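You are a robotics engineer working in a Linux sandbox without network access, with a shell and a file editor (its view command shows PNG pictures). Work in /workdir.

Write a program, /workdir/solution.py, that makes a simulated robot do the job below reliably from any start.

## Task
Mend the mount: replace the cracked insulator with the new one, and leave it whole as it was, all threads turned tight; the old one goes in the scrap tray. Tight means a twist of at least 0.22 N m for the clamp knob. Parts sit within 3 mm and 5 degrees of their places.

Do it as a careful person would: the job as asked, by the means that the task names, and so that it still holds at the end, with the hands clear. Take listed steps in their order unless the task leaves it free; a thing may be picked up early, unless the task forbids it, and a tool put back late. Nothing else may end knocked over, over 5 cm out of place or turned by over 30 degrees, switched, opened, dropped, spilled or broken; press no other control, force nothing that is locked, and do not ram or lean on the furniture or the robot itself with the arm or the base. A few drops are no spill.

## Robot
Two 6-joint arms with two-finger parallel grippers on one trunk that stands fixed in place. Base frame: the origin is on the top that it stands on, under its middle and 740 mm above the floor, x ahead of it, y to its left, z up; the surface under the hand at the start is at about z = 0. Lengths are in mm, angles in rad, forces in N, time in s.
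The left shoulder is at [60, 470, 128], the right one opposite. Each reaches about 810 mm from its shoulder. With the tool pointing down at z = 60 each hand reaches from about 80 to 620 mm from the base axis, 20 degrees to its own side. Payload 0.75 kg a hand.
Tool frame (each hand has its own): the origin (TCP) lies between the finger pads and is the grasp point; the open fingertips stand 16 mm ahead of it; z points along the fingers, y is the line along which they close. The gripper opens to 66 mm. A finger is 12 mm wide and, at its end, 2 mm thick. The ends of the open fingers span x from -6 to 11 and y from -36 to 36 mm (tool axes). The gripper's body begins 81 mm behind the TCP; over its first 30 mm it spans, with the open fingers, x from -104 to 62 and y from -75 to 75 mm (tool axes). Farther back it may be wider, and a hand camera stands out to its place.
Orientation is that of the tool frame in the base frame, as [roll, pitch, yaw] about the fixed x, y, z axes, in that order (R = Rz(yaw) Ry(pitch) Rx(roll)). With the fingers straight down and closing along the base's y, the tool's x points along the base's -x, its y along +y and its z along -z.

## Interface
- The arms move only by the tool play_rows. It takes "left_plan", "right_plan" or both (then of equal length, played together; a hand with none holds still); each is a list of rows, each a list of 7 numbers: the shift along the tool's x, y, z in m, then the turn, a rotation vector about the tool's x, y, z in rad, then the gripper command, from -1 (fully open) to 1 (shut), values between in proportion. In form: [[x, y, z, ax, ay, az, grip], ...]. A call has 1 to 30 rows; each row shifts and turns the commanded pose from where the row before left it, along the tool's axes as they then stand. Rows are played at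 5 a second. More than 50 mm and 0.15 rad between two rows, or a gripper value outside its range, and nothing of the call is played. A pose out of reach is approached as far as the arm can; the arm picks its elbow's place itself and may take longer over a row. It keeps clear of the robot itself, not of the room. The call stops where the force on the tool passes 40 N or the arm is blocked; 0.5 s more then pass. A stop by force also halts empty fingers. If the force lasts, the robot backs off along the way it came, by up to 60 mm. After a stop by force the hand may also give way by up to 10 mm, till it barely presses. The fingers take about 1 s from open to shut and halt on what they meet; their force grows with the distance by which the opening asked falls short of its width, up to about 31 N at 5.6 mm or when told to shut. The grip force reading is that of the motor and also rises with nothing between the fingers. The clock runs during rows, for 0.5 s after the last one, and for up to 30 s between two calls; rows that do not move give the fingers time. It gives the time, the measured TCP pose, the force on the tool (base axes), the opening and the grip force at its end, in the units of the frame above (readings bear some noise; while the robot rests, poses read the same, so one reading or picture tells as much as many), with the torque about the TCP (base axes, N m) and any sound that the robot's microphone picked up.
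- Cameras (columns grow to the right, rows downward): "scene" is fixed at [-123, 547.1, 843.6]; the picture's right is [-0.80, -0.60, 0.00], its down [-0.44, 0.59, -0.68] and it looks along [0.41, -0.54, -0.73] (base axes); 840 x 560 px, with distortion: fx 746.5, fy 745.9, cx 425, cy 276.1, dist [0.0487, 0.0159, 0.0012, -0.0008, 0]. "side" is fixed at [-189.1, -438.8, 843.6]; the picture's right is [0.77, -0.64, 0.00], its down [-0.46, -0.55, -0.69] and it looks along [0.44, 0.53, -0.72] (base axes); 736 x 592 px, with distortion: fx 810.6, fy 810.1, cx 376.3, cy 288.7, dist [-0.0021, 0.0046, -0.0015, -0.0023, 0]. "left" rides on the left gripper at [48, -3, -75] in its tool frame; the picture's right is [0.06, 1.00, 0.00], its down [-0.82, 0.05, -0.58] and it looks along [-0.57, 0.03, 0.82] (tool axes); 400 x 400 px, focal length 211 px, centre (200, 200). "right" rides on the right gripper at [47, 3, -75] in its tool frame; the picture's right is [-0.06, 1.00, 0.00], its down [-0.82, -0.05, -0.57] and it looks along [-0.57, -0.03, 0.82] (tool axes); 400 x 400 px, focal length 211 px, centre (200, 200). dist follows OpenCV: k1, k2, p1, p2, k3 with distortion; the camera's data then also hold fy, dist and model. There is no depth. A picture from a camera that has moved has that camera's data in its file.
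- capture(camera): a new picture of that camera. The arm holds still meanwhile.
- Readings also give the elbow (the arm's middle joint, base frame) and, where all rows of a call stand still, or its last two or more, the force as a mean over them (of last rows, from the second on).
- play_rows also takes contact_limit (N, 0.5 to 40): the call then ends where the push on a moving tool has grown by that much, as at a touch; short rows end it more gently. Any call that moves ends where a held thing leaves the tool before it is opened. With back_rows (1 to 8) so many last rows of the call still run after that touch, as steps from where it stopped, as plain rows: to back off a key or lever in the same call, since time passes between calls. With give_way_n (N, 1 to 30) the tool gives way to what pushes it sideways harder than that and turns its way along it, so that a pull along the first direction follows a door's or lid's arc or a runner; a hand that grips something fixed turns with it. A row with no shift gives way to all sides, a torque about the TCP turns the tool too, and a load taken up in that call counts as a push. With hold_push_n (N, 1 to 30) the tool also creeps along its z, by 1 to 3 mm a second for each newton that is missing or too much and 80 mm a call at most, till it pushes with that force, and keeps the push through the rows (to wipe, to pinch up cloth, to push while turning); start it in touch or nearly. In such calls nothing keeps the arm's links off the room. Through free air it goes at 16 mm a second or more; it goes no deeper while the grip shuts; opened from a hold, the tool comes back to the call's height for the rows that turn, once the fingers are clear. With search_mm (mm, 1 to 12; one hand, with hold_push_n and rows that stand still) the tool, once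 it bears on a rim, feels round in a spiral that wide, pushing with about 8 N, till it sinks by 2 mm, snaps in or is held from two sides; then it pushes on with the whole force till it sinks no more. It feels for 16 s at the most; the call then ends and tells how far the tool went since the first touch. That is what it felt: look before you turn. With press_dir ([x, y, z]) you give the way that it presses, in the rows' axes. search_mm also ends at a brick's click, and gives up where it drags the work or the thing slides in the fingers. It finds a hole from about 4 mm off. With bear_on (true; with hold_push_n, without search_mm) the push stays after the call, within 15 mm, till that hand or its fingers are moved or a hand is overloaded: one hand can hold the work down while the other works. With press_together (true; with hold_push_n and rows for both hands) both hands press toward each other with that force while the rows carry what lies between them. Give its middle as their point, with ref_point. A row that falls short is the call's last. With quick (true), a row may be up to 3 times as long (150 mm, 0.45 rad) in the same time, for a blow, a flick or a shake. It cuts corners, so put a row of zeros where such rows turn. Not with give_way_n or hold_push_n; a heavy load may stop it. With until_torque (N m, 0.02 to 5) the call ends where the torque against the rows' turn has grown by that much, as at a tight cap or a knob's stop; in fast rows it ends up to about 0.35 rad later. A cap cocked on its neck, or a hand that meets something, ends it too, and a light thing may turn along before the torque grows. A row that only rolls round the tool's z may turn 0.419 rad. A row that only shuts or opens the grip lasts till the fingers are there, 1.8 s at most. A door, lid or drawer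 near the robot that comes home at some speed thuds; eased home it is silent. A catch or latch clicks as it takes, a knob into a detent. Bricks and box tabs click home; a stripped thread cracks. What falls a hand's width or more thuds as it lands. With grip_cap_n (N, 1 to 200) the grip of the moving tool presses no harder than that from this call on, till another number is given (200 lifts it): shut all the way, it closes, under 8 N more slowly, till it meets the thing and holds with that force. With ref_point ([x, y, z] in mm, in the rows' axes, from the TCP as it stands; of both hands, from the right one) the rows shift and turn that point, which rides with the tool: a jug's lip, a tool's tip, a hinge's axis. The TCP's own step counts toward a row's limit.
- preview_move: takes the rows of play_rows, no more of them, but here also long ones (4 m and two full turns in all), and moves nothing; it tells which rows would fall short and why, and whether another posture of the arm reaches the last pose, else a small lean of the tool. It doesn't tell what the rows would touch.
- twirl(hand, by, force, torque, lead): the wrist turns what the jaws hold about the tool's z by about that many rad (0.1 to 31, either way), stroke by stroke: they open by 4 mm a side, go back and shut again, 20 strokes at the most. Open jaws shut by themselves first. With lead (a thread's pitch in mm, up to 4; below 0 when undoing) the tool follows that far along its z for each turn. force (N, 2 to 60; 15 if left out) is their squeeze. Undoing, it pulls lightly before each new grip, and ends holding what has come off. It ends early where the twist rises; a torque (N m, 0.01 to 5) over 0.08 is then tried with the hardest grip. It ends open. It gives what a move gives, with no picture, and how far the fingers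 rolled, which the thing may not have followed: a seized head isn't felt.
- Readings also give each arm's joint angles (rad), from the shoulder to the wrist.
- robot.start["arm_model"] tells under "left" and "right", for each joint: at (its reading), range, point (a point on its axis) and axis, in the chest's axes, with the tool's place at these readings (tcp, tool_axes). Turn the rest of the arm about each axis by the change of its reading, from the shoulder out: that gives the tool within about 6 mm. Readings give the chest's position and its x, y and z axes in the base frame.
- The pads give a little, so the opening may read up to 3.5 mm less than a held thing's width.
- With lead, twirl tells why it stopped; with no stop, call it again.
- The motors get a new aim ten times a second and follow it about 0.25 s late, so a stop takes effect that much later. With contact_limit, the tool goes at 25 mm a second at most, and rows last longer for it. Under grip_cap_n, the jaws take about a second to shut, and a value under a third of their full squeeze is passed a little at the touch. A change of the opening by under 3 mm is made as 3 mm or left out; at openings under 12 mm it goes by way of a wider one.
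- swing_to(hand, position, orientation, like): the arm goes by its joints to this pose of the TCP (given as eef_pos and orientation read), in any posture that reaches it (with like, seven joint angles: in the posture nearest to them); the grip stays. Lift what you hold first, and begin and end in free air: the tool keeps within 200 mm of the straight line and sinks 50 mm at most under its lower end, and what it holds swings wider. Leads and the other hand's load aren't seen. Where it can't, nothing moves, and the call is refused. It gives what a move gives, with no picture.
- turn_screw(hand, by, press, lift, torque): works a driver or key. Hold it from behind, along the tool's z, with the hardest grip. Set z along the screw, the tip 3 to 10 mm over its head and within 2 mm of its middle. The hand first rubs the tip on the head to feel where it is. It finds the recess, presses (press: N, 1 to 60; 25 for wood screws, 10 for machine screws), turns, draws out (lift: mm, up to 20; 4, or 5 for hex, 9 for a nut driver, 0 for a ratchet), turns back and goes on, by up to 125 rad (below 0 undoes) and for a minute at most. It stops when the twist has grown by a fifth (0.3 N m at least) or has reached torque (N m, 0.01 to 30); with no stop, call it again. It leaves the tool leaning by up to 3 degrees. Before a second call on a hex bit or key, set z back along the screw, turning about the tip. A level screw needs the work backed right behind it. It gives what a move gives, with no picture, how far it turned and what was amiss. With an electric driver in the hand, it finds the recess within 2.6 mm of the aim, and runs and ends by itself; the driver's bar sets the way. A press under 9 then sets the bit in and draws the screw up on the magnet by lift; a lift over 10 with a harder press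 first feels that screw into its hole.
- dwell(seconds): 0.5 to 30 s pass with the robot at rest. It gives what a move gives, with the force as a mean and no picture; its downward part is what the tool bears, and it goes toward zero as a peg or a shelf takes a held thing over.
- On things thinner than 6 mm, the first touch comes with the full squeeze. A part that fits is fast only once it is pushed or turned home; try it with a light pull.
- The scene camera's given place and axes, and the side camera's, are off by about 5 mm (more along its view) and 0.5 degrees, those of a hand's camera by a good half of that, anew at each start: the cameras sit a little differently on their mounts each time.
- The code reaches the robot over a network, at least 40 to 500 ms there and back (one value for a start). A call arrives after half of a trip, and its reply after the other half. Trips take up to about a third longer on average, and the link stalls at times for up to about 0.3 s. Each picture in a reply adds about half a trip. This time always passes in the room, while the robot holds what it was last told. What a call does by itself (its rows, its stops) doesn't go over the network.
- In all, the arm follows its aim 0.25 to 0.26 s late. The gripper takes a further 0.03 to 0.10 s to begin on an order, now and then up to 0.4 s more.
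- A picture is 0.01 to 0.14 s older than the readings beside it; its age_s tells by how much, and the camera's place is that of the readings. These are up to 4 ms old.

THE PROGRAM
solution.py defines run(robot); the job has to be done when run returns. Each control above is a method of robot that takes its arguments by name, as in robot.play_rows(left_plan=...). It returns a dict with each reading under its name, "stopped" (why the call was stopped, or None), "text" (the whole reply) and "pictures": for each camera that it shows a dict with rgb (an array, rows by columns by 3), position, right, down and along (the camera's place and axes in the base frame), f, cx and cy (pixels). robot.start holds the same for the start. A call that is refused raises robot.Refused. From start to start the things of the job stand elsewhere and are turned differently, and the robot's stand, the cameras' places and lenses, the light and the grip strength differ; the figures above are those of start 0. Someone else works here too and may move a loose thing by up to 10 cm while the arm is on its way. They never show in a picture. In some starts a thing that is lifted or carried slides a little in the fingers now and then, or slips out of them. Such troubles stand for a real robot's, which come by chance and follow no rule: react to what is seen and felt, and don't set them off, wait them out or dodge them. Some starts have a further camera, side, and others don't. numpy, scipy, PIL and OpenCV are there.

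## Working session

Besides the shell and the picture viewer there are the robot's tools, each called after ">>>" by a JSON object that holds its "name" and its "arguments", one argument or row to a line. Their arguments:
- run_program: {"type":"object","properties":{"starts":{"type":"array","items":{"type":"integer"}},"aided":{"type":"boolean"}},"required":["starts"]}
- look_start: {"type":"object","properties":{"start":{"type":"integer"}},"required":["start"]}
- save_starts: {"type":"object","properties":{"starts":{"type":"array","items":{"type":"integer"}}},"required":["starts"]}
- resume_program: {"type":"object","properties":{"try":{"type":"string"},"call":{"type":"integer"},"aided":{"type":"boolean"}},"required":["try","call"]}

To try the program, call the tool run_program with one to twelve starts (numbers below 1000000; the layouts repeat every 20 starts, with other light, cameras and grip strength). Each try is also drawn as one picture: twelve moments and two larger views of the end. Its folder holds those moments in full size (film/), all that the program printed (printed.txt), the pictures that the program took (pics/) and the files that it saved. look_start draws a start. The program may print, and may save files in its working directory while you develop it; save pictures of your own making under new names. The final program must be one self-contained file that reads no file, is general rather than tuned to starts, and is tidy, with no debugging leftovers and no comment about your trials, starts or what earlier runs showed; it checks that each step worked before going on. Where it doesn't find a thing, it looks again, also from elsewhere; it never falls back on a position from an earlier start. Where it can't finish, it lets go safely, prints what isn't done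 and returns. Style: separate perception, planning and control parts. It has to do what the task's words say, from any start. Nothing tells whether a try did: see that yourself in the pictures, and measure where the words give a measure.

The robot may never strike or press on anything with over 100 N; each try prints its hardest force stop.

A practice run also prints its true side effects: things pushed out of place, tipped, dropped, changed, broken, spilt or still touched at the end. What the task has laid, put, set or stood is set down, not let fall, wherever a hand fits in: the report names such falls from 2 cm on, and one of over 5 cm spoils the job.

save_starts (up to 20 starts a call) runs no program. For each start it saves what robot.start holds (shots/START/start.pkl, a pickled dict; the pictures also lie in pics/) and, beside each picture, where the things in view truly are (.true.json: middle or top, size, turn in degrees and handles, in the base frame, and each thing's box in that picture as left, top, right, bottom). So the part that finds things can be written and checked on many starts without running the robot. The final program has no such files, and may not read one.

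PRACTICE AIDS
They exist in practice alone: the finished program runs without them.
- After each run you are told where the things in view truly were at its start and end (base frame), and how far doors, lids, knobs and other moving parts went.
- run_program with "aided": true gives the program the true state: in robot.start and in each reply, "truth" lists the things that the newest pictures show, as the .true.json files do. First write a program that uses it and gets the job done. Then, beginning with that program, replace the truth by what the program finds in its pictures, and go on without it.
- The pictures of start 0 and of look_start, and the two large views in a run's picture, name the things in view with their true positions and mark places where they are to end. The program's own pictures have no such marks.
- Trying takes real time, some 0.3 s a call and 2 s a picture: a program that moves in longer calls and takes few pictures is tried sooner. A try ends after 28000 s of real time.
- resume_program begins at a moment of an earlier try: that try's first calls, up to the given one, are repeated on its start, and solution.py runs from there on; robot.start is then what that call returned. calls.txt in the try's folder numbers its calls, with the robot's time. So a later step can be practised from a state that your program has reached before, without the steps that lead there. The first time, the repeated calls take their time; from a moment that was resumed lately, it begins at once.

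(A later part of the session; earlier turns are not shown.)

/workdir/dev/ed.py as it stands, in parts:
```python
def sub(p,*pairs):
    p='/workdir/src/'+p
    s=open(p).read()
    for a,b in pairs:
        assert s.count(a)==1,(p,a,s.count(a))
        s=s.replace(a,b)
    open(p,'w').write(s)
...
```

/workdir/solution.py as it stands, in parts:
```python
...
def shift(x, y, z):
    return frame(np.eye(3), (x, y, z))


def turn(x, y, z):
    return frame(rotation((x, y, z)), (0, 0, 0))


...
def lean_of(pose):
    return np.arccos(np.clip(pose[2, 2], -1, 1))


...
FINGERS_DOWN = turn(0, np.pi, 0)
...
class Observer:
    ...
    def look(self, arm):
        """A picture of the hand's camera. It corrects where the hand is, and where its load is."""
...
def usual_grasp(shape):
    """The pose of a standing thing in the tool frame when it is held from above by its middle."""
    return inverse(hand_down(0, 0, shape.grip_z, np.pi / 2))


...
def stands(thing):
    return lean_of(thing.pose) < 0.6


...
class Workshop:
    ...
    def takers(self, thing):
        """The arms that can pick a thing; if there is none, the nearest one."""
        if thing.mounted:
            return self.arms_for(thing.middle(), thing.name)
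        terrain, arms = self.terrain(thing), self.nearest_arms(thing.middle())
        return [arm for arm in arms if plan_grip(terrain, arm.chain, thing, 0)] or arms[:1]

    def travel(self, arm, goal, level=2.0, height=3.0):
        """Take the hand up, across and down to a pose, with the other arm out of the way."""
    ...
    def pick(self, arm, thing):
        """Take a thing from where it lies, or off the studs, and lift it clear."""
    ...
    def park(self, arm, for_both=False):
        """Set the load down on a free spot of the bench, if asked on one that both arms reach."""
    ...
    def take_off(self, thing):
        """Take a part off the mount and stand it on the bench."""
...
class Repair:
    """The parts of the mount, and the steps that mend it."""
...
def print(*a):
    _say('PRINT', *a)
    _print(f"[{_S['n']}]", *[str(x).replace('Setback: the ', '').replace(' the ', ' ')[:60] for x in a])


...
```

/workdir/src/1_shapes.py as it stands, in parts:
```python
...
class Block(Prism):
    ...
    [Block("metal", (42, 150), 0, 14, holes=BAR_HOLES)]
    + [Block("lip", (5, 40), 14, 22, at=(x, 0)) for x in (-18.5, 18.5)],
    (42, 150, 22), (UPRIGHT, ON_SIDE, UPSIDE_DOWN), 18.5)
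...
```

```bash
cd /workdir && sed -n 1,300p src/6_job.py
```

```text
# =============================================================================
# The job
# =============================================================================

THREAD_PITCH = 1.5
SEATING_TWIST = 0.15   # N m; a rise by this much tells that a knob has met the holder
TIGHT_TWIST = 0.40     # N m as read: the 0.22 that are asked, the wrist's own friction and a margin
THREAD_PULL = 13.5     # N as read: more than the arm's friction, less than makes the fingers slide
TOUCH = 22.0           # N; a push that grows by this much ends a careful move
STROKE_OPENING = 52.0  # of the fingers while they roll back round a knob
ATTEMPTS = 5
SWEEP = [np.array([x, y, 0.0]) for x in (140, 340) for y in (250, 0, -250)]


class Workshop:
    """The two arms at the bench, and the skills that the job is made of."""

    def __init__(self, robot):
        self.arms = [Arm(robot, "left"), Arm(robot, "right")]
        self.observer = Observer(robot)
        self.look = self.observer.look
        self.busy = None
        self.ground = self.map_ground()

    def persist(self, step):
        """Do a step. After a setback, get clear and do what is left of it."""
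        setback = None
        for _ in range(2 * ATTEMPTS):
            try:
                if setback:
                    self.get_clear()
                return step()
            except Setback as error:
                setback = error
                print(f"Setback: {setback}.")
        raise Failure(setback)

    def give_up(self):
        """Set down what is held and take the hands away."""
        self.get_clear()
        for arm in self.arms:
            if arm.load:
                self.park(arm)
        self.withdraw()

    # ---- getting about

    def get_clear(self):
        arm = self.busy
        if arm is None:
            return
        arm.relax()
        if arm.load is None and arm.opening == 0 and arm.width > 6:
            arm.set_opening(min(OPEN, arm.width + 14))
        arm.reach(arm.chain.lifted(arm.pose, 140), 5, 8, step=10)
        if arm.load is None:
            arm.set_opening(OPEN)

    def map_ground(self):
        return Terrain.ground(self.observer.relief, [arm.chain.shoulder for arm in self.arms])

    def terrain(self, *without):
        return Terrain(self.ground, self.observer.without(*without))

    def nearest_arms(self, place):
        return sorted(self.arms, key=lambda arm: np.linalg.norm(arm.chain.shoulder - place) - 30 * (arm is self.busy))

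    def arms_for(self, place, name):
        """The arms that can work at a place, the nearer one first."""
        able = [arm for arm in self.nearest_arms(place) if can_work_at(arm.chain, place)]
        if not able:
            raise Failure(f"the {name} is out of reach")
        return able

    def takers(self, thing):
        """The arms that can pick a thing; if there is none, the nearest one."""
        if thing.mounted:
            return self.arms_for(thing.middle(), thing.name)
        terrain, arms = self.terrain(thing), self.nearest_arms(thing.middle())
        return [arm for arm in arms if plan_grip(terrain, arm.chain, thing, 0)] or arms[:1]

    def travel(self, arm, goal, level=2.0, height=3.0):
        """Take the hand up, across and down to a pose, with the other arm out of the way."""
        if self.busy not in (arm, None):
            self.withdraw()
        self.busy = arm
        points = hand_points(arm.width)
        if arm.load:
            points = np.vstack([points, carry(arm.grasp, arm.load.shape.skin)])
        route = plan_route(self.terrain(arm.load), arm.chain, arm.pose, goal, points)
        if route is None:
            raise Setback(f"the {arm.side} hand has no free way")
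        if arm.pose[2, 3] < route[0][2, 3] - 3:
            arm.reach(route[0], 4, 5, step=12)
        for stop in route[1:]:
            arm.swing(stop)
        arm.reach(goal, level, height)

    def withdraw(self):
        if self.busy:
            self.travel(self.busy, self.busy.home, 15, 15)
            self.busy = None

    # ---- finding things

    def views_of(self, place, height, count):
        """Pictures of a place from one side after the other."""
        lookouts = [(arm, pose) for arm in self.nearest_arms(place)
                    for pose in plan_lookouts(self.terrain(), arm.chain, place, height)]
        for arm, pose in lookouts[:count]:
            self.travel(arm, pose, 10, 10)
            yield self.look(arm)

    def find_mount(self, parts):
        for arm in self.arms:
            self.look(arm)
            arm.swing(arm.home)
        if self.observer.spot_mount(self.observer.fixed_views(), parts):
            return
        for arm in self.arms:
            side = np.sign(arm.chain.shoulder[1])
            for y, yaw in ((260, -0.8), (120, 0)):
                self.travel(arm, hand_down(130, y * side, arm.home[2, 3], yaw * side), 10, 10)
                if self.observer.spot_mount([self.look(arm)], parts):
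                    return
        raise Failure("the mount was not found")

    def survey(self):
        """Let each arm take its bearings from the mount, and map what stands tall on the bench."""
        views, middle = [], self.observer.plate.middle()
        for arm in self.arms[::-1]:
            for lookout in plan_lookouts(self.terrain(), arm.chain, middle):
                if lookout[0, 3] < middle[0] + 40 and not (arm.hand_eye.knows_mount and arm.hand_eye.knows_fingers):
                    self.travel(arm, lookout, 10, 10)
                    views.append(self.look(arm))
            if not arm.hand_eye.knows_mount:
                raise Failure(f"the {arm.side} hand's camera does not find the mount")
            for y in (90, 160):
                self.travel(arm, hand_down(170, y * np.sign(arm.chain.shoulder[1]), LOOKOUT_HEIGHT, 0), 10, 10)
                views.append(self.look(arm))
            self.observer.add_relief(*views[-2:])
            self.ground = self.map_ground()
        return views

    def find_cracked(self, views, insulators):
        views = list(views)
        more = self.views_of(self.observer.plate.middle(), 170, 8)
        while (cracked := self.observer.tell_cracked(views, insulators)) is None:
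            views.append(next(more, None))
            if views[-1] is None:
                raise Failure("neither insulator can be told to be the cracked one")
        return cracked

    def sights(self, thing):
        """Pictures that may show a lost thing, each with where to search: round its last place, then everywhere."""
        if thing in self.observer.things:
            place = thing.middle()
            for view in self.views_of(place, 200, 3):
                yield view, place[:2], 180
        self.withdraw()
        for view in self.observer.fixed_views():
            yield view, BENCH_MIDDLE, BENCH_RADIUS
        for place in SWEEP:
            for view in self.views_of(place, LOOKOUT_HEIGHT, 2):
                yield view, place[:2], 200

    def find(self, thing):
        """Search till the thing is seen, on the studs or from two sides wherever it lies."""
        observer, decoys = self.observer, []
        for view, centre, radius in self.sights(thing):
            if thing.seat is not None and observer.on_studs(view, thing):
                return
            if observer.spot([view], thing, centre, radius, tumbled=True, shunned=decoys):
                views = list(self.views_of(thing.middle(), max(160, thing.top() + 90), 2))
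                if views and observer.examine(views, thing):
                    return
                decoys.append(thing.middle()[:2])
                thing.lost = True
        raise Failure(f"the {thing.name} was not found within reach")

    def check_place(self, arm, thing, level):
        view = self.look(arm)
        if not (thing.mounted or self.observer.confirm(view, thing, level)):
            thing.lost = True
            raise Setback(f"the {thing.name} is not where it was")

    # ---- picking and putting

    def facing(self, arm, place):
        """The hand's yaw at which its camera has the most of the mount before it."""
        way = self.observer.plate.middle()[:2] - place[:2]
        return np.arctan2(way[1], way[0]) if np.linalg.norm(way) > 20 else arm.chain.bearing(place)

    def bearer(self, thing):
        return next((arm for arm in self.arms if arm.load is thing), None)

    def shut_on(self, arm, thing, width):
        arm.set_opening(0)
        if not arm.holds(width):
            thing.lost = True
            raise Setback(f"the fingers missed the {thing.name}")

    def pick(self, arm, thing):
        """Take a thing from where it lies, or off the studs, and lift it clear."""
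        terrain = self.terrain(thing)
        grip = plan_grip(terrain, arm.chain, thing, self.facing(arm, thing.middle()))
        if grip is None:
            self.shove(arm, thing)
            raise Setback(f"the {thing.name} had to be pushed free")

        def hand():
            return thing.pose @ inverse(grip.grasp)

        top = max(thing.top(), STUD_TOP * thing.mounted)
        self.travel(arm, at_height(hand(), top + 45))
        self.check_place(arm, thing, 6.0)
        if terrain.room(carry(hand(), hand_points(grip.opening))) < 0:
            raise Setback(f"the {thing.name} leaves the fingers less room than it seemed")
        roomy, arm.opening = grip.opening == OPEN, grip.opening
        arm.reach(at_height(hand(), top + 26), 2 if roomy else 0.8, 4)
        arm.reach(raised(hand(), 3), 2.5, 3, step=5, contact_limit=TOUCH)
        self.check_place(arm, thing, 2.0)
        arm.reach(hand(), 1.0 if roomy else 2.0, 1.2)
        self.shut_on(arm, thing, width_held(thing.shape, grip.grasp))
        arm.load, arm.grasp = thing, inverse(arm.pose) @ thing.pose
        arm.grasp[1, 3] -= carry(arm.grasp, thing.shape.middle)[1]
        if thing.mounted and not thing.shape.is_round:
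            thing.last_grasp = grip.grasp
        self.lift(arm)

    def shove(self, arm, thing):
        """Push a thing that the fingers cannot get round to a freer place."""
        poses = None if thing.mounted else plan_shove(self.terrain(thing), arm.chain, thing)
        if poses is None:
            raise Failure(f"the {thing.name} lies where the fingers cannot get at it")
        start, end = poses
        self.travel(arm, at_height(start, thing.top() + 45))
        self.check_place(arm, thing, 6.0)
        arm.set_opening(0)
        arm.reach(start, 2.5, 2, step=5, contact_limit=TOUCH)
        arm.aim(end, step=5, free=False, contact_limit=TOUCH)
        thing.pose, thing.lost = shift(*(arm.pose - start)[:3, 3]) @ thing.pose, True

    def lift(self, arm):
        thing = arm.load
        rise = max(25, 15 + self.terrain(thing).overlap(thing.skin(), 16))
        arm.reach(arm.chain.lifted(arm.pose, arm.pose[2, 3] + min(rise, STUD_TOP + 20)), 4, 5, step=7)
        thing.mounted = False
        self.look(arm)

    def let_go(self, arm):
        thing = arm.load
        arm.relax()
        arm.load = None
        arm.set_opening(min(OPEN, width_held(thing.shape, arm.grasp) + 14))
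        arm.opening = OPEN
        arm.reach(at_height(arm.pose, thing.top() + 45), 4, 6, step=10)

    def set_down(self, arm, pose):
        """Lower the load onto its place from right above it, and let go."""
        thing, hand = arm.load, pose @ inverse(arm.grasp)
        floor = thing.at(pose).bottom()
        fingers_first = max(0, floor - carry(hand, hand_points(arm.width))[:, 2].min())
        arm.reach(raised(hand, 14), 2, 2, step=10)
        arm.aim(raised(hand, fingers_first - 2.5), step=2.5, free=False, contact_limit=TOUCH)
        arm.check_load()
        is_down = thing.bottom() < floor + fingers_first + 5
        self.let_go(arm)
        if not (is_down and self.observer.confirm(self.look(arm), thing, 4.0)):
            thing.lost = True
            raise Setback(f"the {thing.name} does not rest as it was put")

    def park(self, arm, for_both=False):
        """Set the load down on a free spot of the bench, if asked on one that both arms reach."""
        thing, refused = arm.load, []
        chains = [arm.chain] + [other.chain for other in self.arms if for_both and other is not arm]

        def shunned(places):
            slacks = np.array([other.chain.slack(places + (0, 0, 60)) for other in self.arms])
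            near_limit, shared = np.maximum(0, 100 - slacks.max(0)), slacks.min(0) > -40
            near_refused = sum(np.linalg.norm(places - place, axis=1) < 90 for place in refused)
            return 4 * near_limit + 150 * shared * (not for_both) + 1000 * near_refused

        for _ in range(ATTEMPTS):
            pose = plan_spot(self.terrain(thing), chains, thing, arm.grasp, shunned)
            if pose is None:
                break
            self.travel(arm, raised(pose, 70) @ inverse(arm.grasp))
            if self.observer.looks_bare(self.look(arm), thing, pose):
                return self.set_down(arm, pose)
            refused.append(pose[:3, 3] * (1, 1, 0))
        raise Failure(f"there is no free spot for the {thing.name}")

    def stand_up(self, thing):
        """See to it that a loose thing stands upright on the bench, a quarter turn at a time."""
        for _ in range(ATTEMPTS):
            if lean_of(thing.pose) < 0.045 and thing.bottom() < 3:
                return
            arm = self.takers(thing)[0]
            self.pick(arm, thing)
```

```bash
cd /workdir && sed -n 301,600p src/6_job.py
```

```text
            self.park(arm)
        raise Failure(f"the {thing.name} does not come upright")

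    def fetch(self, thing, place):
        """Pick a thing with an arm that can take it to a place; if there is none, pass it over on the bench."""
        bringers = self.arms_for(place, f"place for the {thing.name}")
        for _ in range(ATTEMPTS):
            if not self.bearer(thing):
                if not thing.mounted:
                    self.stand_up(thing)
                self.pick(min(self.takers(thing), key=lambda arm: arm not in bringers), thing)
            arm = self.bearer(thing)
            if arm in bringers and lean_of(FINGERS_DOWN @ arm.grasp) < 0.3:
                return arm
            self.park(arm, for_both=arm not in bringers)
        raise Failure(f"the {thing.name} cannot be taken straight from above")

    def hand_for(self, arm, pose, yaw):
        """The hand's pose that has the load at this pose, or turned so that it looks the same, nearest to a yaw."""
        angle = wrapped(yaw - hand_yaw(pose @ inverse(arm.grasp)))
        if not arm.load.shape.is_round:
            angle = np.pi * np.round(angle / np.pi)
        return pose @ turn(0, 0, angle) @ inverse(arm.grasp)

    def yaw_at(self, arm, pose, facing):
        """The hand's best yaw for putting its load at a pose."""
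        hand = plan_turn(self.terrain(arm.load), arm.chain, arm.load.shape, pose, arm.grasp, facing)
        if hand is None:
            self.start_over(arm, "is held so that it does not get to its place")
        return hand_yaw(hand)

    def start_over(self, arm, trouble):
        """Put the load down, to take it anew."""
        thing = arm.load
        self.lift(arm)
        self.park(arm)
        raise Setback(f"the {thing.name} {trouble}")

    # ---- on the studs

    def line_up(self, arm, yaw, gap):
        """Hold the load over its seat, with its foot this far above the studs."""
        above = at_height(arm.load.seat, STUD_TOP + gap)
        for _ in range(4):
            arm.reach(self.hand_for(arm, above, yaw), 0.6, 1.5, step=8)
            if self.look(arm).shows_load and arm.is_at(self.hand_for(arm, above, yaw), 0.8, 2):
                break

    def bring(self, arm, yaw):
        """Take the load to just above its seat."""
        self.travel(arm, self.hand_for(arm, at_height(arm.load.seat, STUD_TOP + 30), yaw))
        self.look(arm)
        if lean_of(FINGERS_DOWN @ arm.grasp) > 0.3:
            self.start_over(arm, "has turned in the fingers")

    def put_on(self, thing):
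        """Thread a part onto the studs and lower it to its seat."""
        if thing.lost:
            self.find(thing)
        if thing.mounted:
            return
        seat = thing.seat
        arm = self.fetch(thing, seat[:3, 3])
        yaw = self.yaw_at(arm, seat, self.facing(arm, seat[:3, 3]))
        self.bring(arm, yaw)
        for _ in range(ATTEMPTS):
            self.line_up(arm, yaw, 5)
            arm.aim(self.hand_for(arm, at_height(seat, STUD_TOP - 6), yaw), step=3, free=False)
            arm.check_load()
            self.look(arm)
            if thing.pose[2, 3] < STUD_TOP - 3 and lean_of(thing.pose) < 0.05:
                break
        else:
            self.start_over(arm, "does not go onto the studs")
        arm.aim(self.hand_for(arm, raised(seat, -2), yaw), step=5, free=False)
        arm.check_load()
        if thing.pose[2, 3] > seat[2, 3] + 4:
            raise Setback(f"the {thing.name} does not go down to its seat")
        self.let_go(arm)
        if not self.observer.on_studs(self.look(arm), thing):
            thing.lost = True
            raise Setback(f"the {thing.name} is not seen at its seat")

    def keep_on(self, part):
        """See to it that a part is still on the studs."""
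        if part.mounted and not any(self.observer.on_studs(view, part) for view in self.views_of(part.middle(), 170, 3)):
            part.lost = True
        self.put_on(part)

    def follows_pull(self, arm):
        """Pull lightly at the knob in the fingers. It stays if its thread holds."""
        start = arm.pose
        for pull in (4, 7, 10, 13):
            arm.aim(raised(start, pull), step=8, free=False)
            if arm.force[2] < -THREAD_PULL:
                arm.relax()
                return False
            if arm.pose[2, 3] > start[2, 3] + 6:
                break
        return True

    def stroke_range(self, arm, knob):
        yaws = plan_stroke(self.terrain(knob), arm.chain, knob.seat[:3, 3] + (0, 0, KNOB.grip_z + 5))
        if yaws is None or yaws[1] - yaws[0] < 1:
            raise Failure(f"there is no room to turn the {knob.name}")
        return yaws

    def grip_knob(self, arm, knob, yaw):
        """Shut the fingers on a knob that is on its stud."""
        if arm is not self.busy or apart(arm.pose, knob.seat) > 8 or arm.pose[2, 3] > STUD_TOP + 40:
            self.travel(arm, hand_down(*knob.seat[:2, 3], STUD_TOP + 55, yaw))
            self.look(arm)
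        arm.reach(hand_down(*knob.seat[:2, 3], knob.pose[2, 3] + KNOB.grip_z, yaw), 1.0, 2, step=10)
        self.shut_on(arm, knob, KNOB.size[0])

    def unscrew(self, arm, knob):
        """Turn a knob till it comes off its stud, and lift it."""
        first, last = self.stroke_range(arm, knob)
        for _ in range(int(60 / (last - first))):
            self.grip_knob(arm, knob, first)
            arm.roll(last - first, lead=THREAD_PITCH)
            height = min(STUD_TOP, knob.pose[2, 3] + THREAD_PITCH * (last - first) / (2 * np.pi))
            knob.pose = at_height(knob.seat, height)
            arm.grasp = inverse(arm.pose) @ upright(*arm.pose[:2, 3], height)
            if height > STUD_TOP - 2.5 and self.follows_pull(arm):
                arm.load, knob.pose = knob, arm.pose @ arm.grasp
                return self.lift(arm)
            arm.set_opening(STROKE_OPENING)
            arm.roll(first - last)
        raise Failure(f"the {knob.name} does not come off")

    def start_thread(self, knob):
        """Set a knob on its stud and turn it till its thread holds. Gives the arm that did it."""
        seat = knob.seat
        arm = self.fetch(knob, seat[:3, 3])
        last, first = self.stroke_range(arm, knob)
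        self.bring(arm, first)
        for _ in range(ATTEMPTS):
            self.line_up(arm, first, 3)
            arm.aim(self.hand_for(arm, at_height(seat, STUD_TOP - 2.5), first), step=3, free=False)
            arm.check_load()
            if self.look(arm).shows_load and apart(knob.pose, seat) < 1.3:
                arm.roll(last - first, 0.25, THREAD_PITCH)
                arm.check_load()
                if not self.follows_pull(arm):
                    arm.load, knob.pose, knob.mounted = None, at_height(seat, STUD_TOP - 2), True
                    arm.set_opening(STROKE_OPENING)
                    arm.roll(first - last)
                    return arm
                arm.reach(raised(arm.pose, 5), 3, 3)
                arm.roll(first - last)
        self.start_over(arm, "does not take its thread")

    def turn_down(self, arm, angle):
        """One clockwise stroke with the knob in the fingers. Gives how far it went, and whether the knob is tight."""
        start = arm.joints[5]
        if arm.roll(-angle, 0.15, THREAD_PITCH, until_torque=SEATING_TWIST):
            for _ in range(int(angle / 0.06)):
                if abs(arm.joints[5] - start) >= angle or arm.torque[2] >= TIGHT_TWIST:
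                    break
                arm.roll(-0.06, rest=2)
        return abs(arm.joints[5] - start), arm.torque[2] >= TIGHT_TWIST

    def screw_on(self, knob):
        """Put a knob on its stud and turn it tight."""
        if knob.lost:
            self.find(knob)
        if knob.mounted:
            self.unscrew(self.takers(knob)[0], knob)
        arm = self.start_thread(knob)
        last, first = self.stroke_range(arm, knob)
        for _ in range(int(50 / (first - last))):
            self.grip_knob(arm, knob, first)
            turned, tight = self.turn_down(arm, first - last)
            knob.pose = at_height(knob.seat, max(KNOB_SEAT, knob.pose[2, 3] - THREAD_PITCH * turned / (2 * np.pi)))
            if tight:
                break
            arm.set_opening(STROKE_OPENING)
            arm.roll(turned)
        else:
            raise Setback(f"the {knob.name} does not get tight")
        twist = arm.torque[2]
        arm.set_opening(OPEN)
        arm.reach(raised(arm.pose, 45), 4, 6, step=10)
        self.observer.on_studs(self.look(arm), knob)
        if knob.pose[2, 3] > KNOB_SEAT + 3.5:
            raise Setback(f"the {knob.name} jams above the holder")
        print(f"The {knob.name} is tight: the wrist read {twist:.2f} N m.")

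    def take_off(self, thing):
        """Take a part off the mount and stand it on the bench."""
        if thing.lost:
            self.find(thing)
        if thing.mounted and not self.bearer(thing):
            (self.unscrew if thing.shape is KNOB else self.pick)(self.takers(thing)[0], thing)
        if self.bearer(thing):
            self.park(self.bearer(thing))
        self.stand_up(thing)

    def scrap(self, thing, tray):
        """Put a part into the tray, unless it is there."""
        for sought in (thing, tray):
            if sought.lost:
                self.find(sought)
        inside = (abs(carry(inverse(tray.pose), thing.middle())) < (*TRAY.size[:2] / 2 - 15, 35)).all()
        if inside and not self.bearer(thing):
            return
        arm = self.fetch(thing, tray.middle())
        yaw = self.yaw_at(arm, upright(*tray.pose[:2, 3], TRAY_FLOOR), arm.chain.bearing(tray.middle()))
        self.travel(arm, self.hand_for(arm, upright(*tray.pose[:2, 3], 90), yaw))
        self.check_place(arm, tray, 6.0)
        self.set_down(arm, self.hand_for(arm, upright(*tray.pose[:2, 3], TRAY_FLOOR), yaw) @ arm.grasp)


class Repair:
    """The parts of the mount, and the steps that mend it."""

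    def __init__(self, robot):
        self.shop = Workshop(robot)
        self.knobs = [Thing(f"{side} knob", KNOB) for side in ("right", "left")]
        self.insulators = [Thing("insulator", SOUND_INSULATOR) for _ in STUD_PLACES]
        self.bar, self.holder = Thing("feed bar", BAR), Thing("holder", HOLDER)
        self.spare, self.tray = Thing("new insulator", SOUND_INSULATOR), Thing("scrap tray", TRAY)
        self.cracked = self.sound = None

    def take_stock(self):
        shop, observer = self.shop, self.shop.observer
        seats = {self.bar: shift(0, 0, BAR_SEAT), self.holder: shift(0, 0, HOLDER_SEAT)}
        for knob, insulator, y in zip(self.knobs, self.insulators, STUD_PLACES):
            seats.update({knob: shift(0, y, KNOB_SEAT), insulator: shift(0, y, PLATE_TOP)})
        if observer.plate is None:
            shop.find_mount(seats)
        views = shop.survey()
        for thing in (self.spare, self.tray):
            if not observer.spot(views, thing):
                shop.find(thing)
        self.cracked = shop.find_cracked(views, self.insulators)
        self.cracked.name, self.cracked.shape = "cracked insulator", CRACKED_INSULATOR
        self.spare.seat = self.cracked.seat
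        self.sound = next(old for old in self.insulators if old is not self.cracked)

    def check_scrap(self):
        views = self.shop.views_of(self.cracked.middle(), 160, 2)
        self.cracked.lost = not any(self.shop.observer.confirm(view, self.cracked) for view in views)
        self.shop.scrap(self.cracked, self.tray)

    def steps(self):
        shop = self.shop
        return [
            ("find the parts", self.take_stock),
            *((f"take off the {part.name}", partial(shop.take_off, part))
              for part in (*self.knobs, self.holder, self.bar)),
            ("scrap the cracked insulator", lambda: shop.scrap(self.cracked, self.tray)),
            ("put on the new insulator", partial(shop.put_on, self.spare)),
            ("see that the sound insulator is still in place", lambda: shop.keep_on(self.sound)),
            *((f"put on the {part.name}", partial(shop.put_on, part)) for part in (self.bar, self.holder)),
            *((f"screw the {knob.name} tight", partial(shop.screw_on, knob)) for knob in self.knobs),
            ("see that the cracked insulator is still in the tray", self.check_scrap),
            ("take the hands clear", shop.withdraw),
        ]


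def run(robot):
    repair = Repair(robot)
    steps = repair.steps()
    try:
        while steps:
            repair.shop.persist(steps[0][1])
            steps.pop(0)
        print("The mount is mended, and the cracked insulator is in the scrap tray.")
    except (Failure, robot.Refused) as error:
        print(f"Stopped: {error}. Not done: {'; '.join(text for text, _ in steps)}.")
        try:
            repair.shop.persist(repair.shop.give_up)
        except (Failure, robot.Refused) as later:
            print(f"The hands could not be taken clear: {later}.")
```

```bash
cd /workdir && cat dev/build.py dev/tail.py dev/inject.py dev/ed.py dev/st.py dev/ts.sh; ls dev; ls runs | tail -30
```

```text
import glob,sys
src=''.join(open(f).read() for f in sorted(glob.glob('/workdir/src/[0-9]_*.py'))).rstrip()+'\n'
open('/workdir/dev/sol.py','w').write(src)
if len(sys.argv)>1:
    out=src
    if sys.argv[1]!='final': out+='\n\n'+open('/workdir/dev/tail.py').read()
    if sys.argv[1]=='inject':
        out+=open('/workdir/dev/inject.py').read().replace('SALT_',sys.argv[2]).replace('MOST_',sys.argv[3]).replace('CHANCE_',sys.argv[4] if len(sys.argv)>4 else "dict(knob=.35,holder=.35,bar=.35,insulator=.35)")
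    open('/workdir/solution.py','w').write(out)
# ---- development logging (not part of the final program)
import pickle as _pk, time as _tm, traceback as _tb
_f = lambda v, p=1: ' '.join(f'{x:.{p}f}' for x in v)
_LOG, _S = [], dict(n=0, depth=0, truth=None, shop=None, t=0)


_TR, _print = open('trace.txt', 'w'), print


def _say(*a):
    _print(f"[{_S['n']:3d}]" + '  ' * _S['depth'], *a, file=_TR, flush=True)


def print(*a):
    _say('PRINT', *a)
    _print(f"[{_S['n']}]", *[str(x).replace('Setback: the ', '').replace(' the ', ' ')[:60] for x in a])


class _Proxy:
    def __init__(s, robot):
        s._r, s.start, s.Refused = robot, robot.start, robot.Refused

    def __getattr__(s, name):
        def call(**kw):
            r = getattr(s._r, name)(**kw)
            _S['n'] += 1
            if 'time' in r: _S['t'] = r['time']
            _LOG.append(dict(kind=name, n=_S['n'], kw=kw, r=r))
            if r.get('truth'):
                _S['truth'] = r['truth']
            if name != 'capture' and (r.get('stopped') or 'sound' in r or 'short' in r['text']):
                _say('!!', r.get('stopped'), '|', r.get('sound'), '|', [l for l in r['text'].split('\n') if not l.startswith(('left', 'right', 'chest', 'time', 'stopped'))])
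            return r
        return call


def _name(x):
    if isinstance(x, Thing): return x.name
    if isinstance(x, Arm): return x.side
    if isinstance(x, np.ndarray) and x.shape == (4, 4): return '(' + _f(x[:3, 3]) + f' yaw {np.degrees(hand_yaw(x)):.0f} lean {np.degrees(lean_of(x)):.1f})'
    if isinstance(x, np.ndarray) and x.ndim == 1: return '[' + _f(x) + ']'
    if isinstance(x, (float, np.floating)): return f'{x:.2f}'
    if isinstance(x, (list, dict)): return f'<{len(x)}>'
    if isinstance(x, View): return 'view'
    return str(x)


def _wrap(cls, name, after=None, before=True):
    old = getattr(cls, name)

    def new(self, *a, **k):
        if before:
            _say(name, *[_name(x) for x in a], *[f'{q}={_name(x)}' for q, x in k.items()])
        _S['depth'] += before
        n0 = _S['n']
        try:
            r = old(self, *a, **k)
        except (Setback, Failure) as e:
            if not getattr(e, 'told', 0):
                e.told = 1; _say('RAISED', type(e).__name__, e)
            raise
        finally:
            _S['depth'] -= before
        if after:
            _S['calls'] = _S['n'] - n0
            after(self, r, *a, **k)
        return r
    setattr(cls, name, new)


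def _true(name, pose):
    key = {'left knob': 'clamp knob', 'right knob': 'clamp knob', 'new insulator': 'insulator', 'feed bar': 'copper feed bar', 'holder': 'electrode holder'}.get(name, name)
    c = [t for t in _S['truth'] or [] if t['name'] == key and 'centre' in t]
    if not c or 'off' not in _S: return ''
    t = min(c, key=lambda t: np.linalg.norm(np.array(t['centre'][:2]) - pose[:2, 3]))
    return f" TRUE {_f(carry(_S['off'], t['centre'])[:2])} foot {t['foot_top_z'][0]} tilt {t['tilt']} yaw {t['yaw']}"


def _err(arm, goal):
    p = arm.pose
    return f"e {_f(p[:3, 3] - goal[:3, 3])} | {_f(np.degrees(rotation_vector(p[:3, :3] @ goal[:3, :3].T)))} F {_f(arm.reply[arm.side + '_wrist_force'], 0)} w {arm.width}"


_fits = []
_fit0 = fit_pose


def fit_pose(view, thing, *a, **k):
    r = _fit0(view, thing, *a, **k)
    _fits.append((thing.name, r))
    del _fits[:-12]
    return r


def _fitstr(name):
    c = [r for n, r in _fits if n == name]
    if name == 'mount': c.sort(key=lambda r: r.count * r.support)
    return f'{name.split()[-1]} {c[-1].support:.2f}/{c[-1].count} d {_f(c[-1].twist[:3])} | {_f(np.degrees(c[-1].twist[3:]))}' if c else ''


def _looked(obs, view, arm):
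    _LOG[-1].update(view_pose=view.pose.copy(), X=arm.hand_eye.camera_on_hand(), width=arm.width, side=arm.side,
                    things=[(t.name, t.pose.copy()) for t in obs.things], load=arm.load and arm.load.name)
    if obs.plate and 'off' not in _S:
        c = [t for t in _S['truth0'] or [] if t['name'] == 'copper feed bar']
        if c: _S['off'] = obs.plate.pose @ shift(-c[0]['centre'][0], -c[0]['centre'][1], 0)
    s = f"look {arm.side} {_name(arm.pose)} {'' if view.shows_mount else 'NO'} {_fitstr('mount')}"
    if arm.load:
        s += f"\n{' ' * (8 + 2 * _S['depth'])}{'' if view.shows_load else 'NO'} {_fitstr(arm.load.name)} grasp {_f(arm.grasp[:3, 3])} at {_name(arm.load.pose)}" + _true(arm.load.name, arm.load.pose)
    _say(s)
    _fits.clear()


_wrap(Observer, 'look', _looked, False)
_wrap(Observer, 'confirm', lambda o, r, view, t, *a: _say('confirm', r, _fitstr(t.name), _name(t.pose), _true(t.name, t.pose)), False)
_wrap(Observer, 'spot', lambda o, r, views, t, *a, **k: _say('spot', t.name, r, _name(t.pose), _true(t.name, t.pose)), False)
_wrap(Observer, 'examine', lambda o, r, views, t: _say('EXAMINE', t.name, r, _name(t.pose), 'middle', _name(t.middle()), _true(t.name, t.pose)), False)
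_wrap(Observer, 'tell_cracked', lambda o, r, views, ins: _say('cracked', r and _name(r.pose), [count_colour(views, old, o.without(old)).tolist() for old in ins]), False)
_wrap(Observer, 'on_studs', lambda o, r, view, t: _say('on_studs', r, _fitstr(t.name), _name(t.pose), _true(t.name, t.pose)), False)
_wrap(Observer, 'spot_mount', lambda o, r, *a: _say('mount', r and _name(o.plate.pose)), False)
_wrap(Observer, 'looks_bare', lambda o, r, *a: r or _say('NOT BARE'), False)
_wrap(Observer, 'add_relief', lambda o, r, *a: (_say('relief', len(o.relief)), _LOG[-1].update(relief=o.relief)), False)
_wrap(HandEye, 'learn_fingers', lambda e, r, *a: _say('fingers', e.knows_fingers, _f(e.errors[18:21]), _f(np.degrees(e.errors[21:]), 2)), False)
_wrap(Arm, 'reach', lambda arm, r, goal, *a, **k: _S['calls'] and (len(a) == 0 or a[0] < 1 or _S['calls'] > 3) and _say('reach', _name(goal), f"n={_S['calls']}", _err(arm, goal)), False)
_wrap(Arm, 'aim', lambda arm, r, goal, *a, **k: k.get('free', True) or _say('press', _name(goal), _err(arm, goal)), False)
_wrap(Arm, 'roll', lambda arm, r, angle, *a, **k: arm.opening or _say(f'roll {angle:.2f}', _name(arm.pose), 'F', _f(arm.reply[arm.side + '_wrist_force'], 0), 'T', arm.reply[arm.side + '_torque'], 'w', arm.width), False)
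_l0 = Lag.learn


def _learn(self, joints, lag, change):
    pred = (self._terms(joints, np.sign(change)) * self.state).sum(1)
    _l0(self, joints, lag, change)
    _LOG[-1]['lag'] = dict(joints=joints, lag=lag, change=change, pred=pred, state=self.state.copy())


Lag.learn = _learn
for _n, _v in list(vars(Workshop).items()):
    if callable(_v) and _n not in ('__init__', 'terrain', 'arms_for', 'facing', 'hand_for', 'stroke_range', 'shut_on', 'follows_pull', 'let_go', 'lift', 'persist', 'bearer', 'takers', 'turn_down', 'line_up', 'fetch', 'map_ground', 'nearest_arms', 'views_of', 'sights', 'check_place', 'yaw_at', 'bring', 'grip_knob', 'stand_up'):
        _wrap(Workshop, _n)
_wrap(Workshop, '__init__', lambda o, r, *a: _S.update(shop=o), False)
_pr0, _pg0 = plan_route, plan_grip


def plan_route(*a):
    r = _pr0(*a)
    if r and len(r) > 2: _say('DETOUR', *[_name(x) for x in r])
    return r


def plan_grip(terrain, chain, thing, facing, **k):
    r = _pg0(terrain, chain, thing, facing, **k)
    if not k and (r is None or r.opening < OPEN or not stands(thing)): _say('GRIP', r and (r.opening, _name(thing.pose @ inverse(r.grasp))))
    return r


_run = run


def run(robot):
    _S['truth0'] = robot.start.get('truth')
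    t0 = _tm.process_time()
    try:
        _run(_Proxy(robot))
    except Exception:
        _say(_tb.format_exc()); print(_tb.format_exc().strip().split('\n')[-1])
    finally:
        print('calls', _S['n'], 'cpu', round(_tm.process_time() - t0))
        _pk.dump(dict(log=_LOG, start=robot.start), open('log.pkl', 'wb'))


# ---- practice only: drops on purpose, to test the recovery
_SALT, _MOST, _CHANCE = SALT_, MOST_, CHANCE_
_I = dict(rng=None, done=0, decided=False, open_from=None)
_lift0, _follow0, _swing0, _get0 = Workshop.lift, Arm._follow, Arm.swing, _Proxy.__getattr__


def _lift(self, arm):
    if _I['rng'] is None:
        _I['rng'] = np.random.default_rng(_SALT + int(abs(self.observer.robot.start['left_eef_pos'][0]) * 1000))
    chance = _CHANCE.get(arm.load.name.split()[-1], 0)
    _I['decided'] = _I['done'] < _MOST and _S['n'] > _I.get('rest', 0) and _I['rng'].random() < chance
    return _lift0(self, arm)


def _swing(self, goal):
    _I['swinging'] = bool(self.load and _I['decided'])
    try:
        return _swing0(self, goal)
    finally:
        _I['swinging'] = False


def _follow(self, path, *a, **k):
    if _I.get('swinging'):
        _I.update(swinging=False, decided=False, done=_I['done'] + 1, rest=_S['n'] + 70)
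        cut = int(_I['rng'].integers(0, len(path)))
        path = list(path[:cut + 4])
        _I['open_from'] = cut
        print(f'DROP {self.load.name} row {cut}')
        _follow0(self, path, *a, **k)
        _I['open_from'] = None
        self.width = 0.0
        return None
    return _follow0(self, path, *a, **k)


def _get(s, name):
    call = _get0(s, name)

    def changed(**kw):
        if name == 'play_rows' and _I['open_from'] is not None:
            for key in kw:
                if key.endswith('_plan'):
                    kw[key] = [r[:6] + [-1.0] if i >= _I['open_from'] else r for i, r in enumerate(kw[key])]
        return call(**kw)
    return changed


Workshop.lift, Arm._follow, Arm.swing, _Proxy.__getattr__ = _lift, _follow, _swing, _get
def sub(p,*pairs):
    p='/workdir/src/'+p
    s=open(p).read()
    for a,b in pairs:
        assert s.count(a)==1,(p,a,s.count(a))
        s=s.replace(a,b)
    open(p,'w').write(s)
def cut(p,start,end,new):
    p='/workdir/src/'+p
    s=open(p).read()
    assert s.count(start)==1,(start,s.count(start))
    a=s.index(start); b=s.index(end,a) if end else len(s)
    open(p,'w').write(s[:a]+new+s[b:])
from pv import *
def state(run,n):
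    d=load(run); s=d['start']
    chains={h:Chain(s['arm_model'][h],np.array(s['chest position'])) for h in ('left','right')}
    relief=[e['relief'] for e in d['log'] if 'relief' in e][-1]
    n=[e['n'] for e in d['log'] if 'things' in e and e['n']<=n][-1]
    e,v,T=entry(d,n)
    g=Terrain.ground(relief,[c.shoulder for c in chains.values()])
    return d,chains,relief,g,{t.name+('2' if t.name=='insulator' and k>3 else ''):t for k,t in enumerate(T)},T
def hmap(ter,pts=(),z=1.0):
    h=ter.heights[0]; im=cv2.applyColorMap(np.clip(np.sqrt(h/300)*255,0,255).astype(np.uint8),cv2.COLORMAP_JET)
    for p in pts:
        c=np.round((p[:2]-Terrain.CORNER)/2).astype(int); im[c[0],c[1]]=255
    return im[::-1,::-1]
def truths(d,name):
    last=None
    for e in d['log']:
        for t in e['r'].get('truth') or []:
            if t['name']==name and 'centre' in t:
                k=(t['centre'],t['yaw'],t['tilt'])
                if k!=last: print(e['n'],k); last=k
#!/bin/bash
/workdir/dev/tr.sh $1 $2 $3 | grep -v -E "look (left|right)|on_studs False|^ |find |put_on|take_off|get_clear|RAISED|\] reach|roll" | sed 's/stopped in row//; s/; the commanded pose.*//; s/ foot / f/; s/ tilt / t/' | cut -c1-${4:-170}
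__pycache__
an1.py
an10.py
an11.py
an12.py
an13.py
an2.py
an3.py
an4.py
an5.py
an6.py
an7.py
an8.py
an9.py
build.py
dv.py
ed.py
inject.py
keep_014.py
lib0.py
m0.py
mont.py
pv.py
rect.py
sol.py
src_018
src_019
st.py
t1.py
t10.py
t11.py
t12.py
t13.py
t2.py
t3.py
t4.py
t5.py
t6.py
t7.py
t8.py
t9.py
t9b.py
tail.py
tr.sh
ts.sh
vis0.py
x1.py
017_start3
017_start4
017_start5
017_start7
017_start8
017_start9
018_start10
018_start11
018_start12
018_start13
018_start14
018_start15
018_start16
018_start17
018_start18
018_start19
018_start8
018_start9
019_start10
019_start16
019_start18
019_start19
019_start2
019_start8
020_start0
020_start10
020_start14
020_start19
020_start3
020_start6
```

```bash
cd /workdir/dev && cat t12.py t10.py pv.py tr.sh && python - <<'E'
from ed import *
sub('1_shapes.py',('Block("lip", (5, 40), 14, 22, at=(x, 0))','Block("lip", (5, 40), 14, 22, at=(x, 0), ends="metal")'))
E
cd /workdir && python dev/build.py tail && cat >> solution.py <<'E'


_OFF = dict(v=0)
_gf0 = grasps_for
def grasps_for(thing):
    if _OFF['v'] and stands(thing):
        return [(usual_grasp(thing.shape) @ shift(0, _OFF['v'], 0) @ turn(0, 0, a), 0) for a in (0, np.pi)]
    return _gf0(thing)
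_st0 = Repair.steps
def _steps(self):
    shop = self.shop
    def trial(thing, off):
        shop.take_off(thing)
        _OFF['v'] = off
        try:
            arm = shop.takers(thing)[0]
            shop.pick(arm, thing)
        finally:
            _OFF['v'] = 0
        a = np.degrees(lean_of(FINGERS_DOWN @ arm.grasp))
        shop.travel(arm, shift(-30, 0, 100) @ arm.pose @ turn(0, 0, 0.5))
        v = shop.look(arm)
        print(thing.name, off, 'lean', round(a, 1), round(np.degrees(lean_of(FINGERS_DOWN @ arm.grasp)), 1), v.shows_load)
        shop.park(arm)
    return _st0(self)[:5] + [('x', partial(trial, t, o)) for o in (25, 40, 55, 68) for t in (self.bar, self.holder)] + _st0(self)[-1:]
Repair.steps = _steps
E
```

```text
from pv import *
import sol
d=load('020_start0'); ims=[]
for n in (176,178,180,183,186,198,202,208,211,343,345,347,350,353,366,368,371):
    e,v,T=entry(d,n)
    if n in(176,178,180): T=entry(d,183)[2]
    if n in(343,345,347): T=entry(d,350)[2]
    t=[t for t in T if t.name=='holder'][0]; others=[o for o in T if o is not t]
    p=t.pose
    if 190<n<300: p=at_height(p,15)
    out=[]
    for q in (p@shift(0,0,14)@turn(np.pi,0,0),p):
        th=t.at(q); f=fit_pose([v],th,loose_spread(th,6,6,0.05),others,reaches=WIDE)
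        out.append(f'lean {np.degrees(lean_of(f.pose)):.0f} {f.support:.2f}/{f.count}')
        if n in(208,211,202) and len(out)==1: ims.append(overlay(v,[t.at(f.pose)],2,others)[:600,200:630])
    print(n,out)
cv2.imwrite('/workdir/v/m.png',np.hstack(ims)[...,::-1])
from st import *
ims=[]
d,ch,rel,g,T,L=state('020_start3',223); t=T['feed bar']; t.pose=upright(338.2,228.2,-.5,np.radians(23))
ter=Terrain(g,[o for o in L if o is not t])
for gr,m in grasps_for(t):
    h=t.pose@inverse(gr); P=carry(h,hand_points(36)); o=ter.heights[0][tuple(np.round((P[:,:2]-Terrain.CORNER)/2).astype(int).T)]-P[:,2]
    print(m,ch['left'].can_take(h),o.max().round(1),P[o.argmax()].round())
ims.append(hmap(ter,carry(t.pose@inverse(grasps_for(t)[0][0]),hand_points())))
d,ch,rel,g,T,L=state('020_start6',84); t=T['right knob']; t.pose=upright(-43.6,-134.8,8.4,np.radians(28))@turn(np.radians(54.4),0,0); print(t.middle())
ter=Terrain(g,[o for o in L if o is not t])
for gr,m in grasps_for(t):
    h=t.pose@inverse(gr); P=carry(h,hand_points(42)); o=ter.heights[0][tuple(np.round((P[:,:2]-Terrain.CORNER)/2).astype(int).T)]-P[:,2]
    print(m,round(np.degrees(tilt_of(h))),ch['right'].can_take(h),o.max().round(1),P[o.argmax()].round())
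ims.append(hmap(ter,t.skin()))
cv2.imwrite('/workdir/v/m.png',np.hstack(ims))
truths(load('020_start0'),'leaflet'); truths(load('020_start19'),'scrap tray')
# usage: pv.py run n1 n2 ... [z=..]: pictures of these calls with the believed edges
from dv import *
import sys
SH={'mount':PLATE,'left knob':KNOB,'right knob':KNOB,'clamp knob':KNOB,'insulator':SOUND_INSULATOR,'new insulator':SOUND_INSULATOR,'cracked insulator':CRACKED_INSULATOR,'feed bar':BAR,'holder':HOLDER,'scrap tray':TRAY}
def load(run): return pickle.load(open(glob.glob(f'/workdir/runs/{run}*/log.pkl')[0],'rb'))
def entry(d,n):
    e=[e for e in d['log'] if e['n']==n][0]
    v=View(list(e['r']['pictures'].values())[0])
    if 'view_pose' in e: v.pose=e['view_pose']; v.hide_fingers(e['X'],e['width'])
    return e,v,[Thing(a,SH[a],p) for a,p in e.get('things',[])]
if __name__=='__main__':
    ims=[];d=None;z=1.5;raw=False
    for a in sys.argv[1:]:
        if '_' in a: d=load(a)
        elif a.startswith('z='): z=float(a[2:])
        elif a=='raw': raw=not raw
        else:
            e,v,T=entry(d,int(a)); ims.append(overlay(v,[] if raw else T,z))
    h=max(i.shape[0] for i in ims); w=max(i.shape[1] for i in ims); c=min(len(ims),max(1,1300//w))
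    out=np.zeros((h*((len(ims)+c-1)//c),w*c,3),np.uint8)
    for k,i in enumerate(ims): out[k//c*h:k//c*h+i.shape[0],k%c*w:k%c*w+i.shape[1]]=i
    cv2.imwrite('/workdir/v/m.png',out[...,::-1])
#!/bin/bash
# usage: tr.sh run [from] [to]
grep -v -E '\] *(travel|withdraw)' /workdir/runs/$1*/trace.txt | sed 's/   */ /g' | awk -v a=${2:-0} -v b=${3:-99999} '{ if (match($0,/^\[ *[0-9]+\]/)) { n=substr($0,2,RLENGTH-2)+0 } if (n>=a && n<=b) print }' | cut -c1-230
```

>>> {"name": "run_program", "arguments": {
  "starts": [1,2,4],
  "aided": true
}}

```text
start 1: the program ran to its end; ended at 1069 s after 553 calls; force stops 0; side effects: none; picture: runs/021_start1/film.png
truly, at the start (base frame, mm): insulator middle [352.0, 257.0, 23.0], turned -142.0 degrees; insulator middle [280.0, 45.0, 38.0], turned -90.0 degrees; copper feed bar middle [280.0, 100.0, 64.0], turned -90.0 degrees; electrode holder middle [280.0, 100.0, 79.0], turned -90.0 degrees; clamp knob middle [280.0, 155.0, 94.0], turned -90.0 degrees; clamp knob middle [280.0, 45.0, 94.0], turned -90.0 degrees; cracked insulator middle [280.0, 155.0, 38.0], turned -90.0 degrees; scrap tray top [133.0, -198.0, 4.0], turned -82.0 degrees; scrap tray middle [133.0, -198.0, 18.0], turned -82.0 degrees
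truly, at the end (base frame, mm): insulator middle [334.0, 254.0, 23.0], turned -120.0 degrees; insulator middle [280.0, 45.0, 38.0], turned -90.0 degrees; copper feed bar middle [333.0, 348.0, 4.0], turned -30.0 degrees; electrode holder middle [34.0, 216.0, 11.0], turned -90.0 degrees; clamp knob middle [251.0, 262.0, 12.0], turned 159.0 degrees; clamp knob middle [179.0, 133.0, 12.0], turned -138.0 degrees; cracked insulator middle [280.0, 155.0, 38.0], turned -90.0 degrees; scrap tray top [133.0, -198.0, 4.0], turned -82.0 degrees; scrap tray middle [133.0, -198.0, 18.0], turned -82.0 degrees
[113] holder slipped out of fingers.
[127] holder slipped out of fingers.
[183] feed bar 25 lean 0.4 0.4 True
[206] holder 25 lean 0.5 0.7 True
[228] feed bar 40 lean 0.2 0.3 True
[251] holder 40 lean 0.8 0.9 True
[275] feed bar 55 lean 8.3 8.3 False
[288] left hand was stopped (out of reach).
[293] feed bar is not where it was.
[319] feed bar 55 lean 0.2 39.1 True
[345] holder 55 lean 0.3 0.2 True
[349] holder slipped out of fingers.
[370] holder 55 lean 0.3 0.5 True
[391] feed bar slipped out of fingers.
[414] feed bar 68 lean 3.9 3.9 False
[424] feed bar does not rest as it was put.
[437] feed bar is not where it was.
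[450] feed bar is not where it was.
[482] feed bar is not where it was.
[495] feed bar is not where it was.
[509] feed bar is not where it was.
[522] feed bar is not where it was.
[535] feed bar is not where it was.
[549] feed bar is not where it was.
[549] Stopped: feed bar is not where it was. Not done: x; x; take 
[553] calls 553 cpu 110

start 2: the program ran to its end; ended at 598 s after 360 calls; force stops 0; side effects: none; picture: runs/021_start2/film.png
truly, at the start (base frame, mm): insulator middle [258.0, 328.0, 23.0], turned 98.0 degrees; insulator middle [280.0, 45.0, 38.0], turned -90.0 degrees; copper feed bar middle [280.0, 100.0, 64.0], turned -90.0 degrees; electrode holder middle [280.0, 100.0, 79.0], turned -90.0 degrees; clamp knob middle [280.0, 155.0, 94.0], turned -90.0 degrees; clamp knob middle [280.0, 45.0, 94.0], turned -90.0 degrees; cracked insulator middle [280.0, 155.0, 38.0], turned -90.0 degrees; scrap tray top [304.0, -197.0, 4.0], turned -81.0 degrees; scrap tray middle [304.0, -197.0, 18.0], turned -81.0 degrees; leaflet middle [572.0, -14.0, 133.0], turned -89.0 degrees
truly, at the end (base frame, mm): insulator middle [222.0, 338.0, 23.0], turned 135.0 degrees; insulator middle [280.0, 45.0, 38.0], turned -90.0 degrees; copper feed bar middle [295.0, 381.0, 4.0], turned -30.0 degrees; electrode holder middle [59.0, 181.0, 11.0], turned -89.0 degrees; clamp knob middle [259.0, 269.0, 12.0], turned 149.0 degrees; clamp knob middle [389.0, 145.0, 12.0], turned -163.0 degrees; cracked insulator middle [280.0, 155.0, 38.0], turned -90.0 degrees; scrap tray top [304.0, -197.0, 4.0], turned -81.0 degrees; scrap tray middle [304.0, -197.0, 18.0], turned -81.0 degrees
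[181] feed bar 25 lean 0.5 4.4 True
[205] holder 25 lean 0.1 0.2 True
[225] feed bar 40 lean 0.2 0.3 True
[251] holder 40 lean 0.7 1.0 True
[275] feed bar 55 lean 8.9 31.8 True
[300] holder 55 lean 0.2 0.1 True
[324] feed bar 68 lean 8.0 8.0 False
[348] holder 68 lean 0.2 0.3 True
[360] The mount is mended, and cracked insulator is in scrap tray.
[360] calls 360 cpu 48

start 4: the program ran to its end; ended at 547 s after 321 calls; force stops 0; side effects: none; picture: runs/021_start4/film.png
truly, at the start (base frame, mm): insulator middle [339.0, 143.0, 23.0], turned 161.0 degrees; insulator middle [230.0, 95.0, 38.0], turned -90.0 degrees; copper feed bar middle [230.0, 150.0, 64.0], turned -90.0 degrees; electrode holder middle [230.0, 150.0, 79.0], turned -90.0 degrees; clamp knob middle [230.0, 205.0, 94.0], turned -90.0 degrees; clamp knob middle [230.0, 95.0, 94.0], turned -90.0 degrees; cracked insulator middle [230.0, 205.0, 38.0], turned -90.0 degrees; scrap tray top [251.0, -195.0, 4.0], turned -59.0 degrees; scrap tray middle [251.0, -195.0, 18.0], turned -59.0 degrees
truly, at the end (base frame, mm): insulator middle [339.0, 143.0, 23.0], turned 161.0 degrees; insulator middle [230.0, 95.0, 38.0], turned -90.0 degrees; copper feed bar middle [51.0, 148.0, 4.0], turned -60.0 degrees; electrode holder middle [266.0, 325.0, 11.0], turned -31.0 degrees; clamp knob middle [122.0, 232.0, 12.0], turned -166.0 degrees; clamp knob middle [133.0, 147.0, 12.0], turned -128.0 degrees; cracked insulator middle [230.0, 205.0, 38.0], turned -90.0 degrees; scrap tray top [251.0, -195.0, 4.0], turned -59.0 degrees; scrap tray middle [251.0, -195.0, 18.0], turned -59.0 degrees
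[161] feed bar 25 lean 0.2 0.1 True
[182] holder 25 lean 0.2 0.7 True
[204] feed bar 40 lean 9.6 16.3 True
[225] holder 40 lean 0.4 0.2 True
[247] feed bar 55 lean 9.0 9.0 False
[268] holder 55 lean 0.3 0.2 True
[290] feed bar 68 lean 2.8 2.8 False
[312] holder 68 lean 0.4 0.0 True
[321] The mount is mended, and cracked insulator is in scrap tray.
[321] calls 321 cpu 51
```

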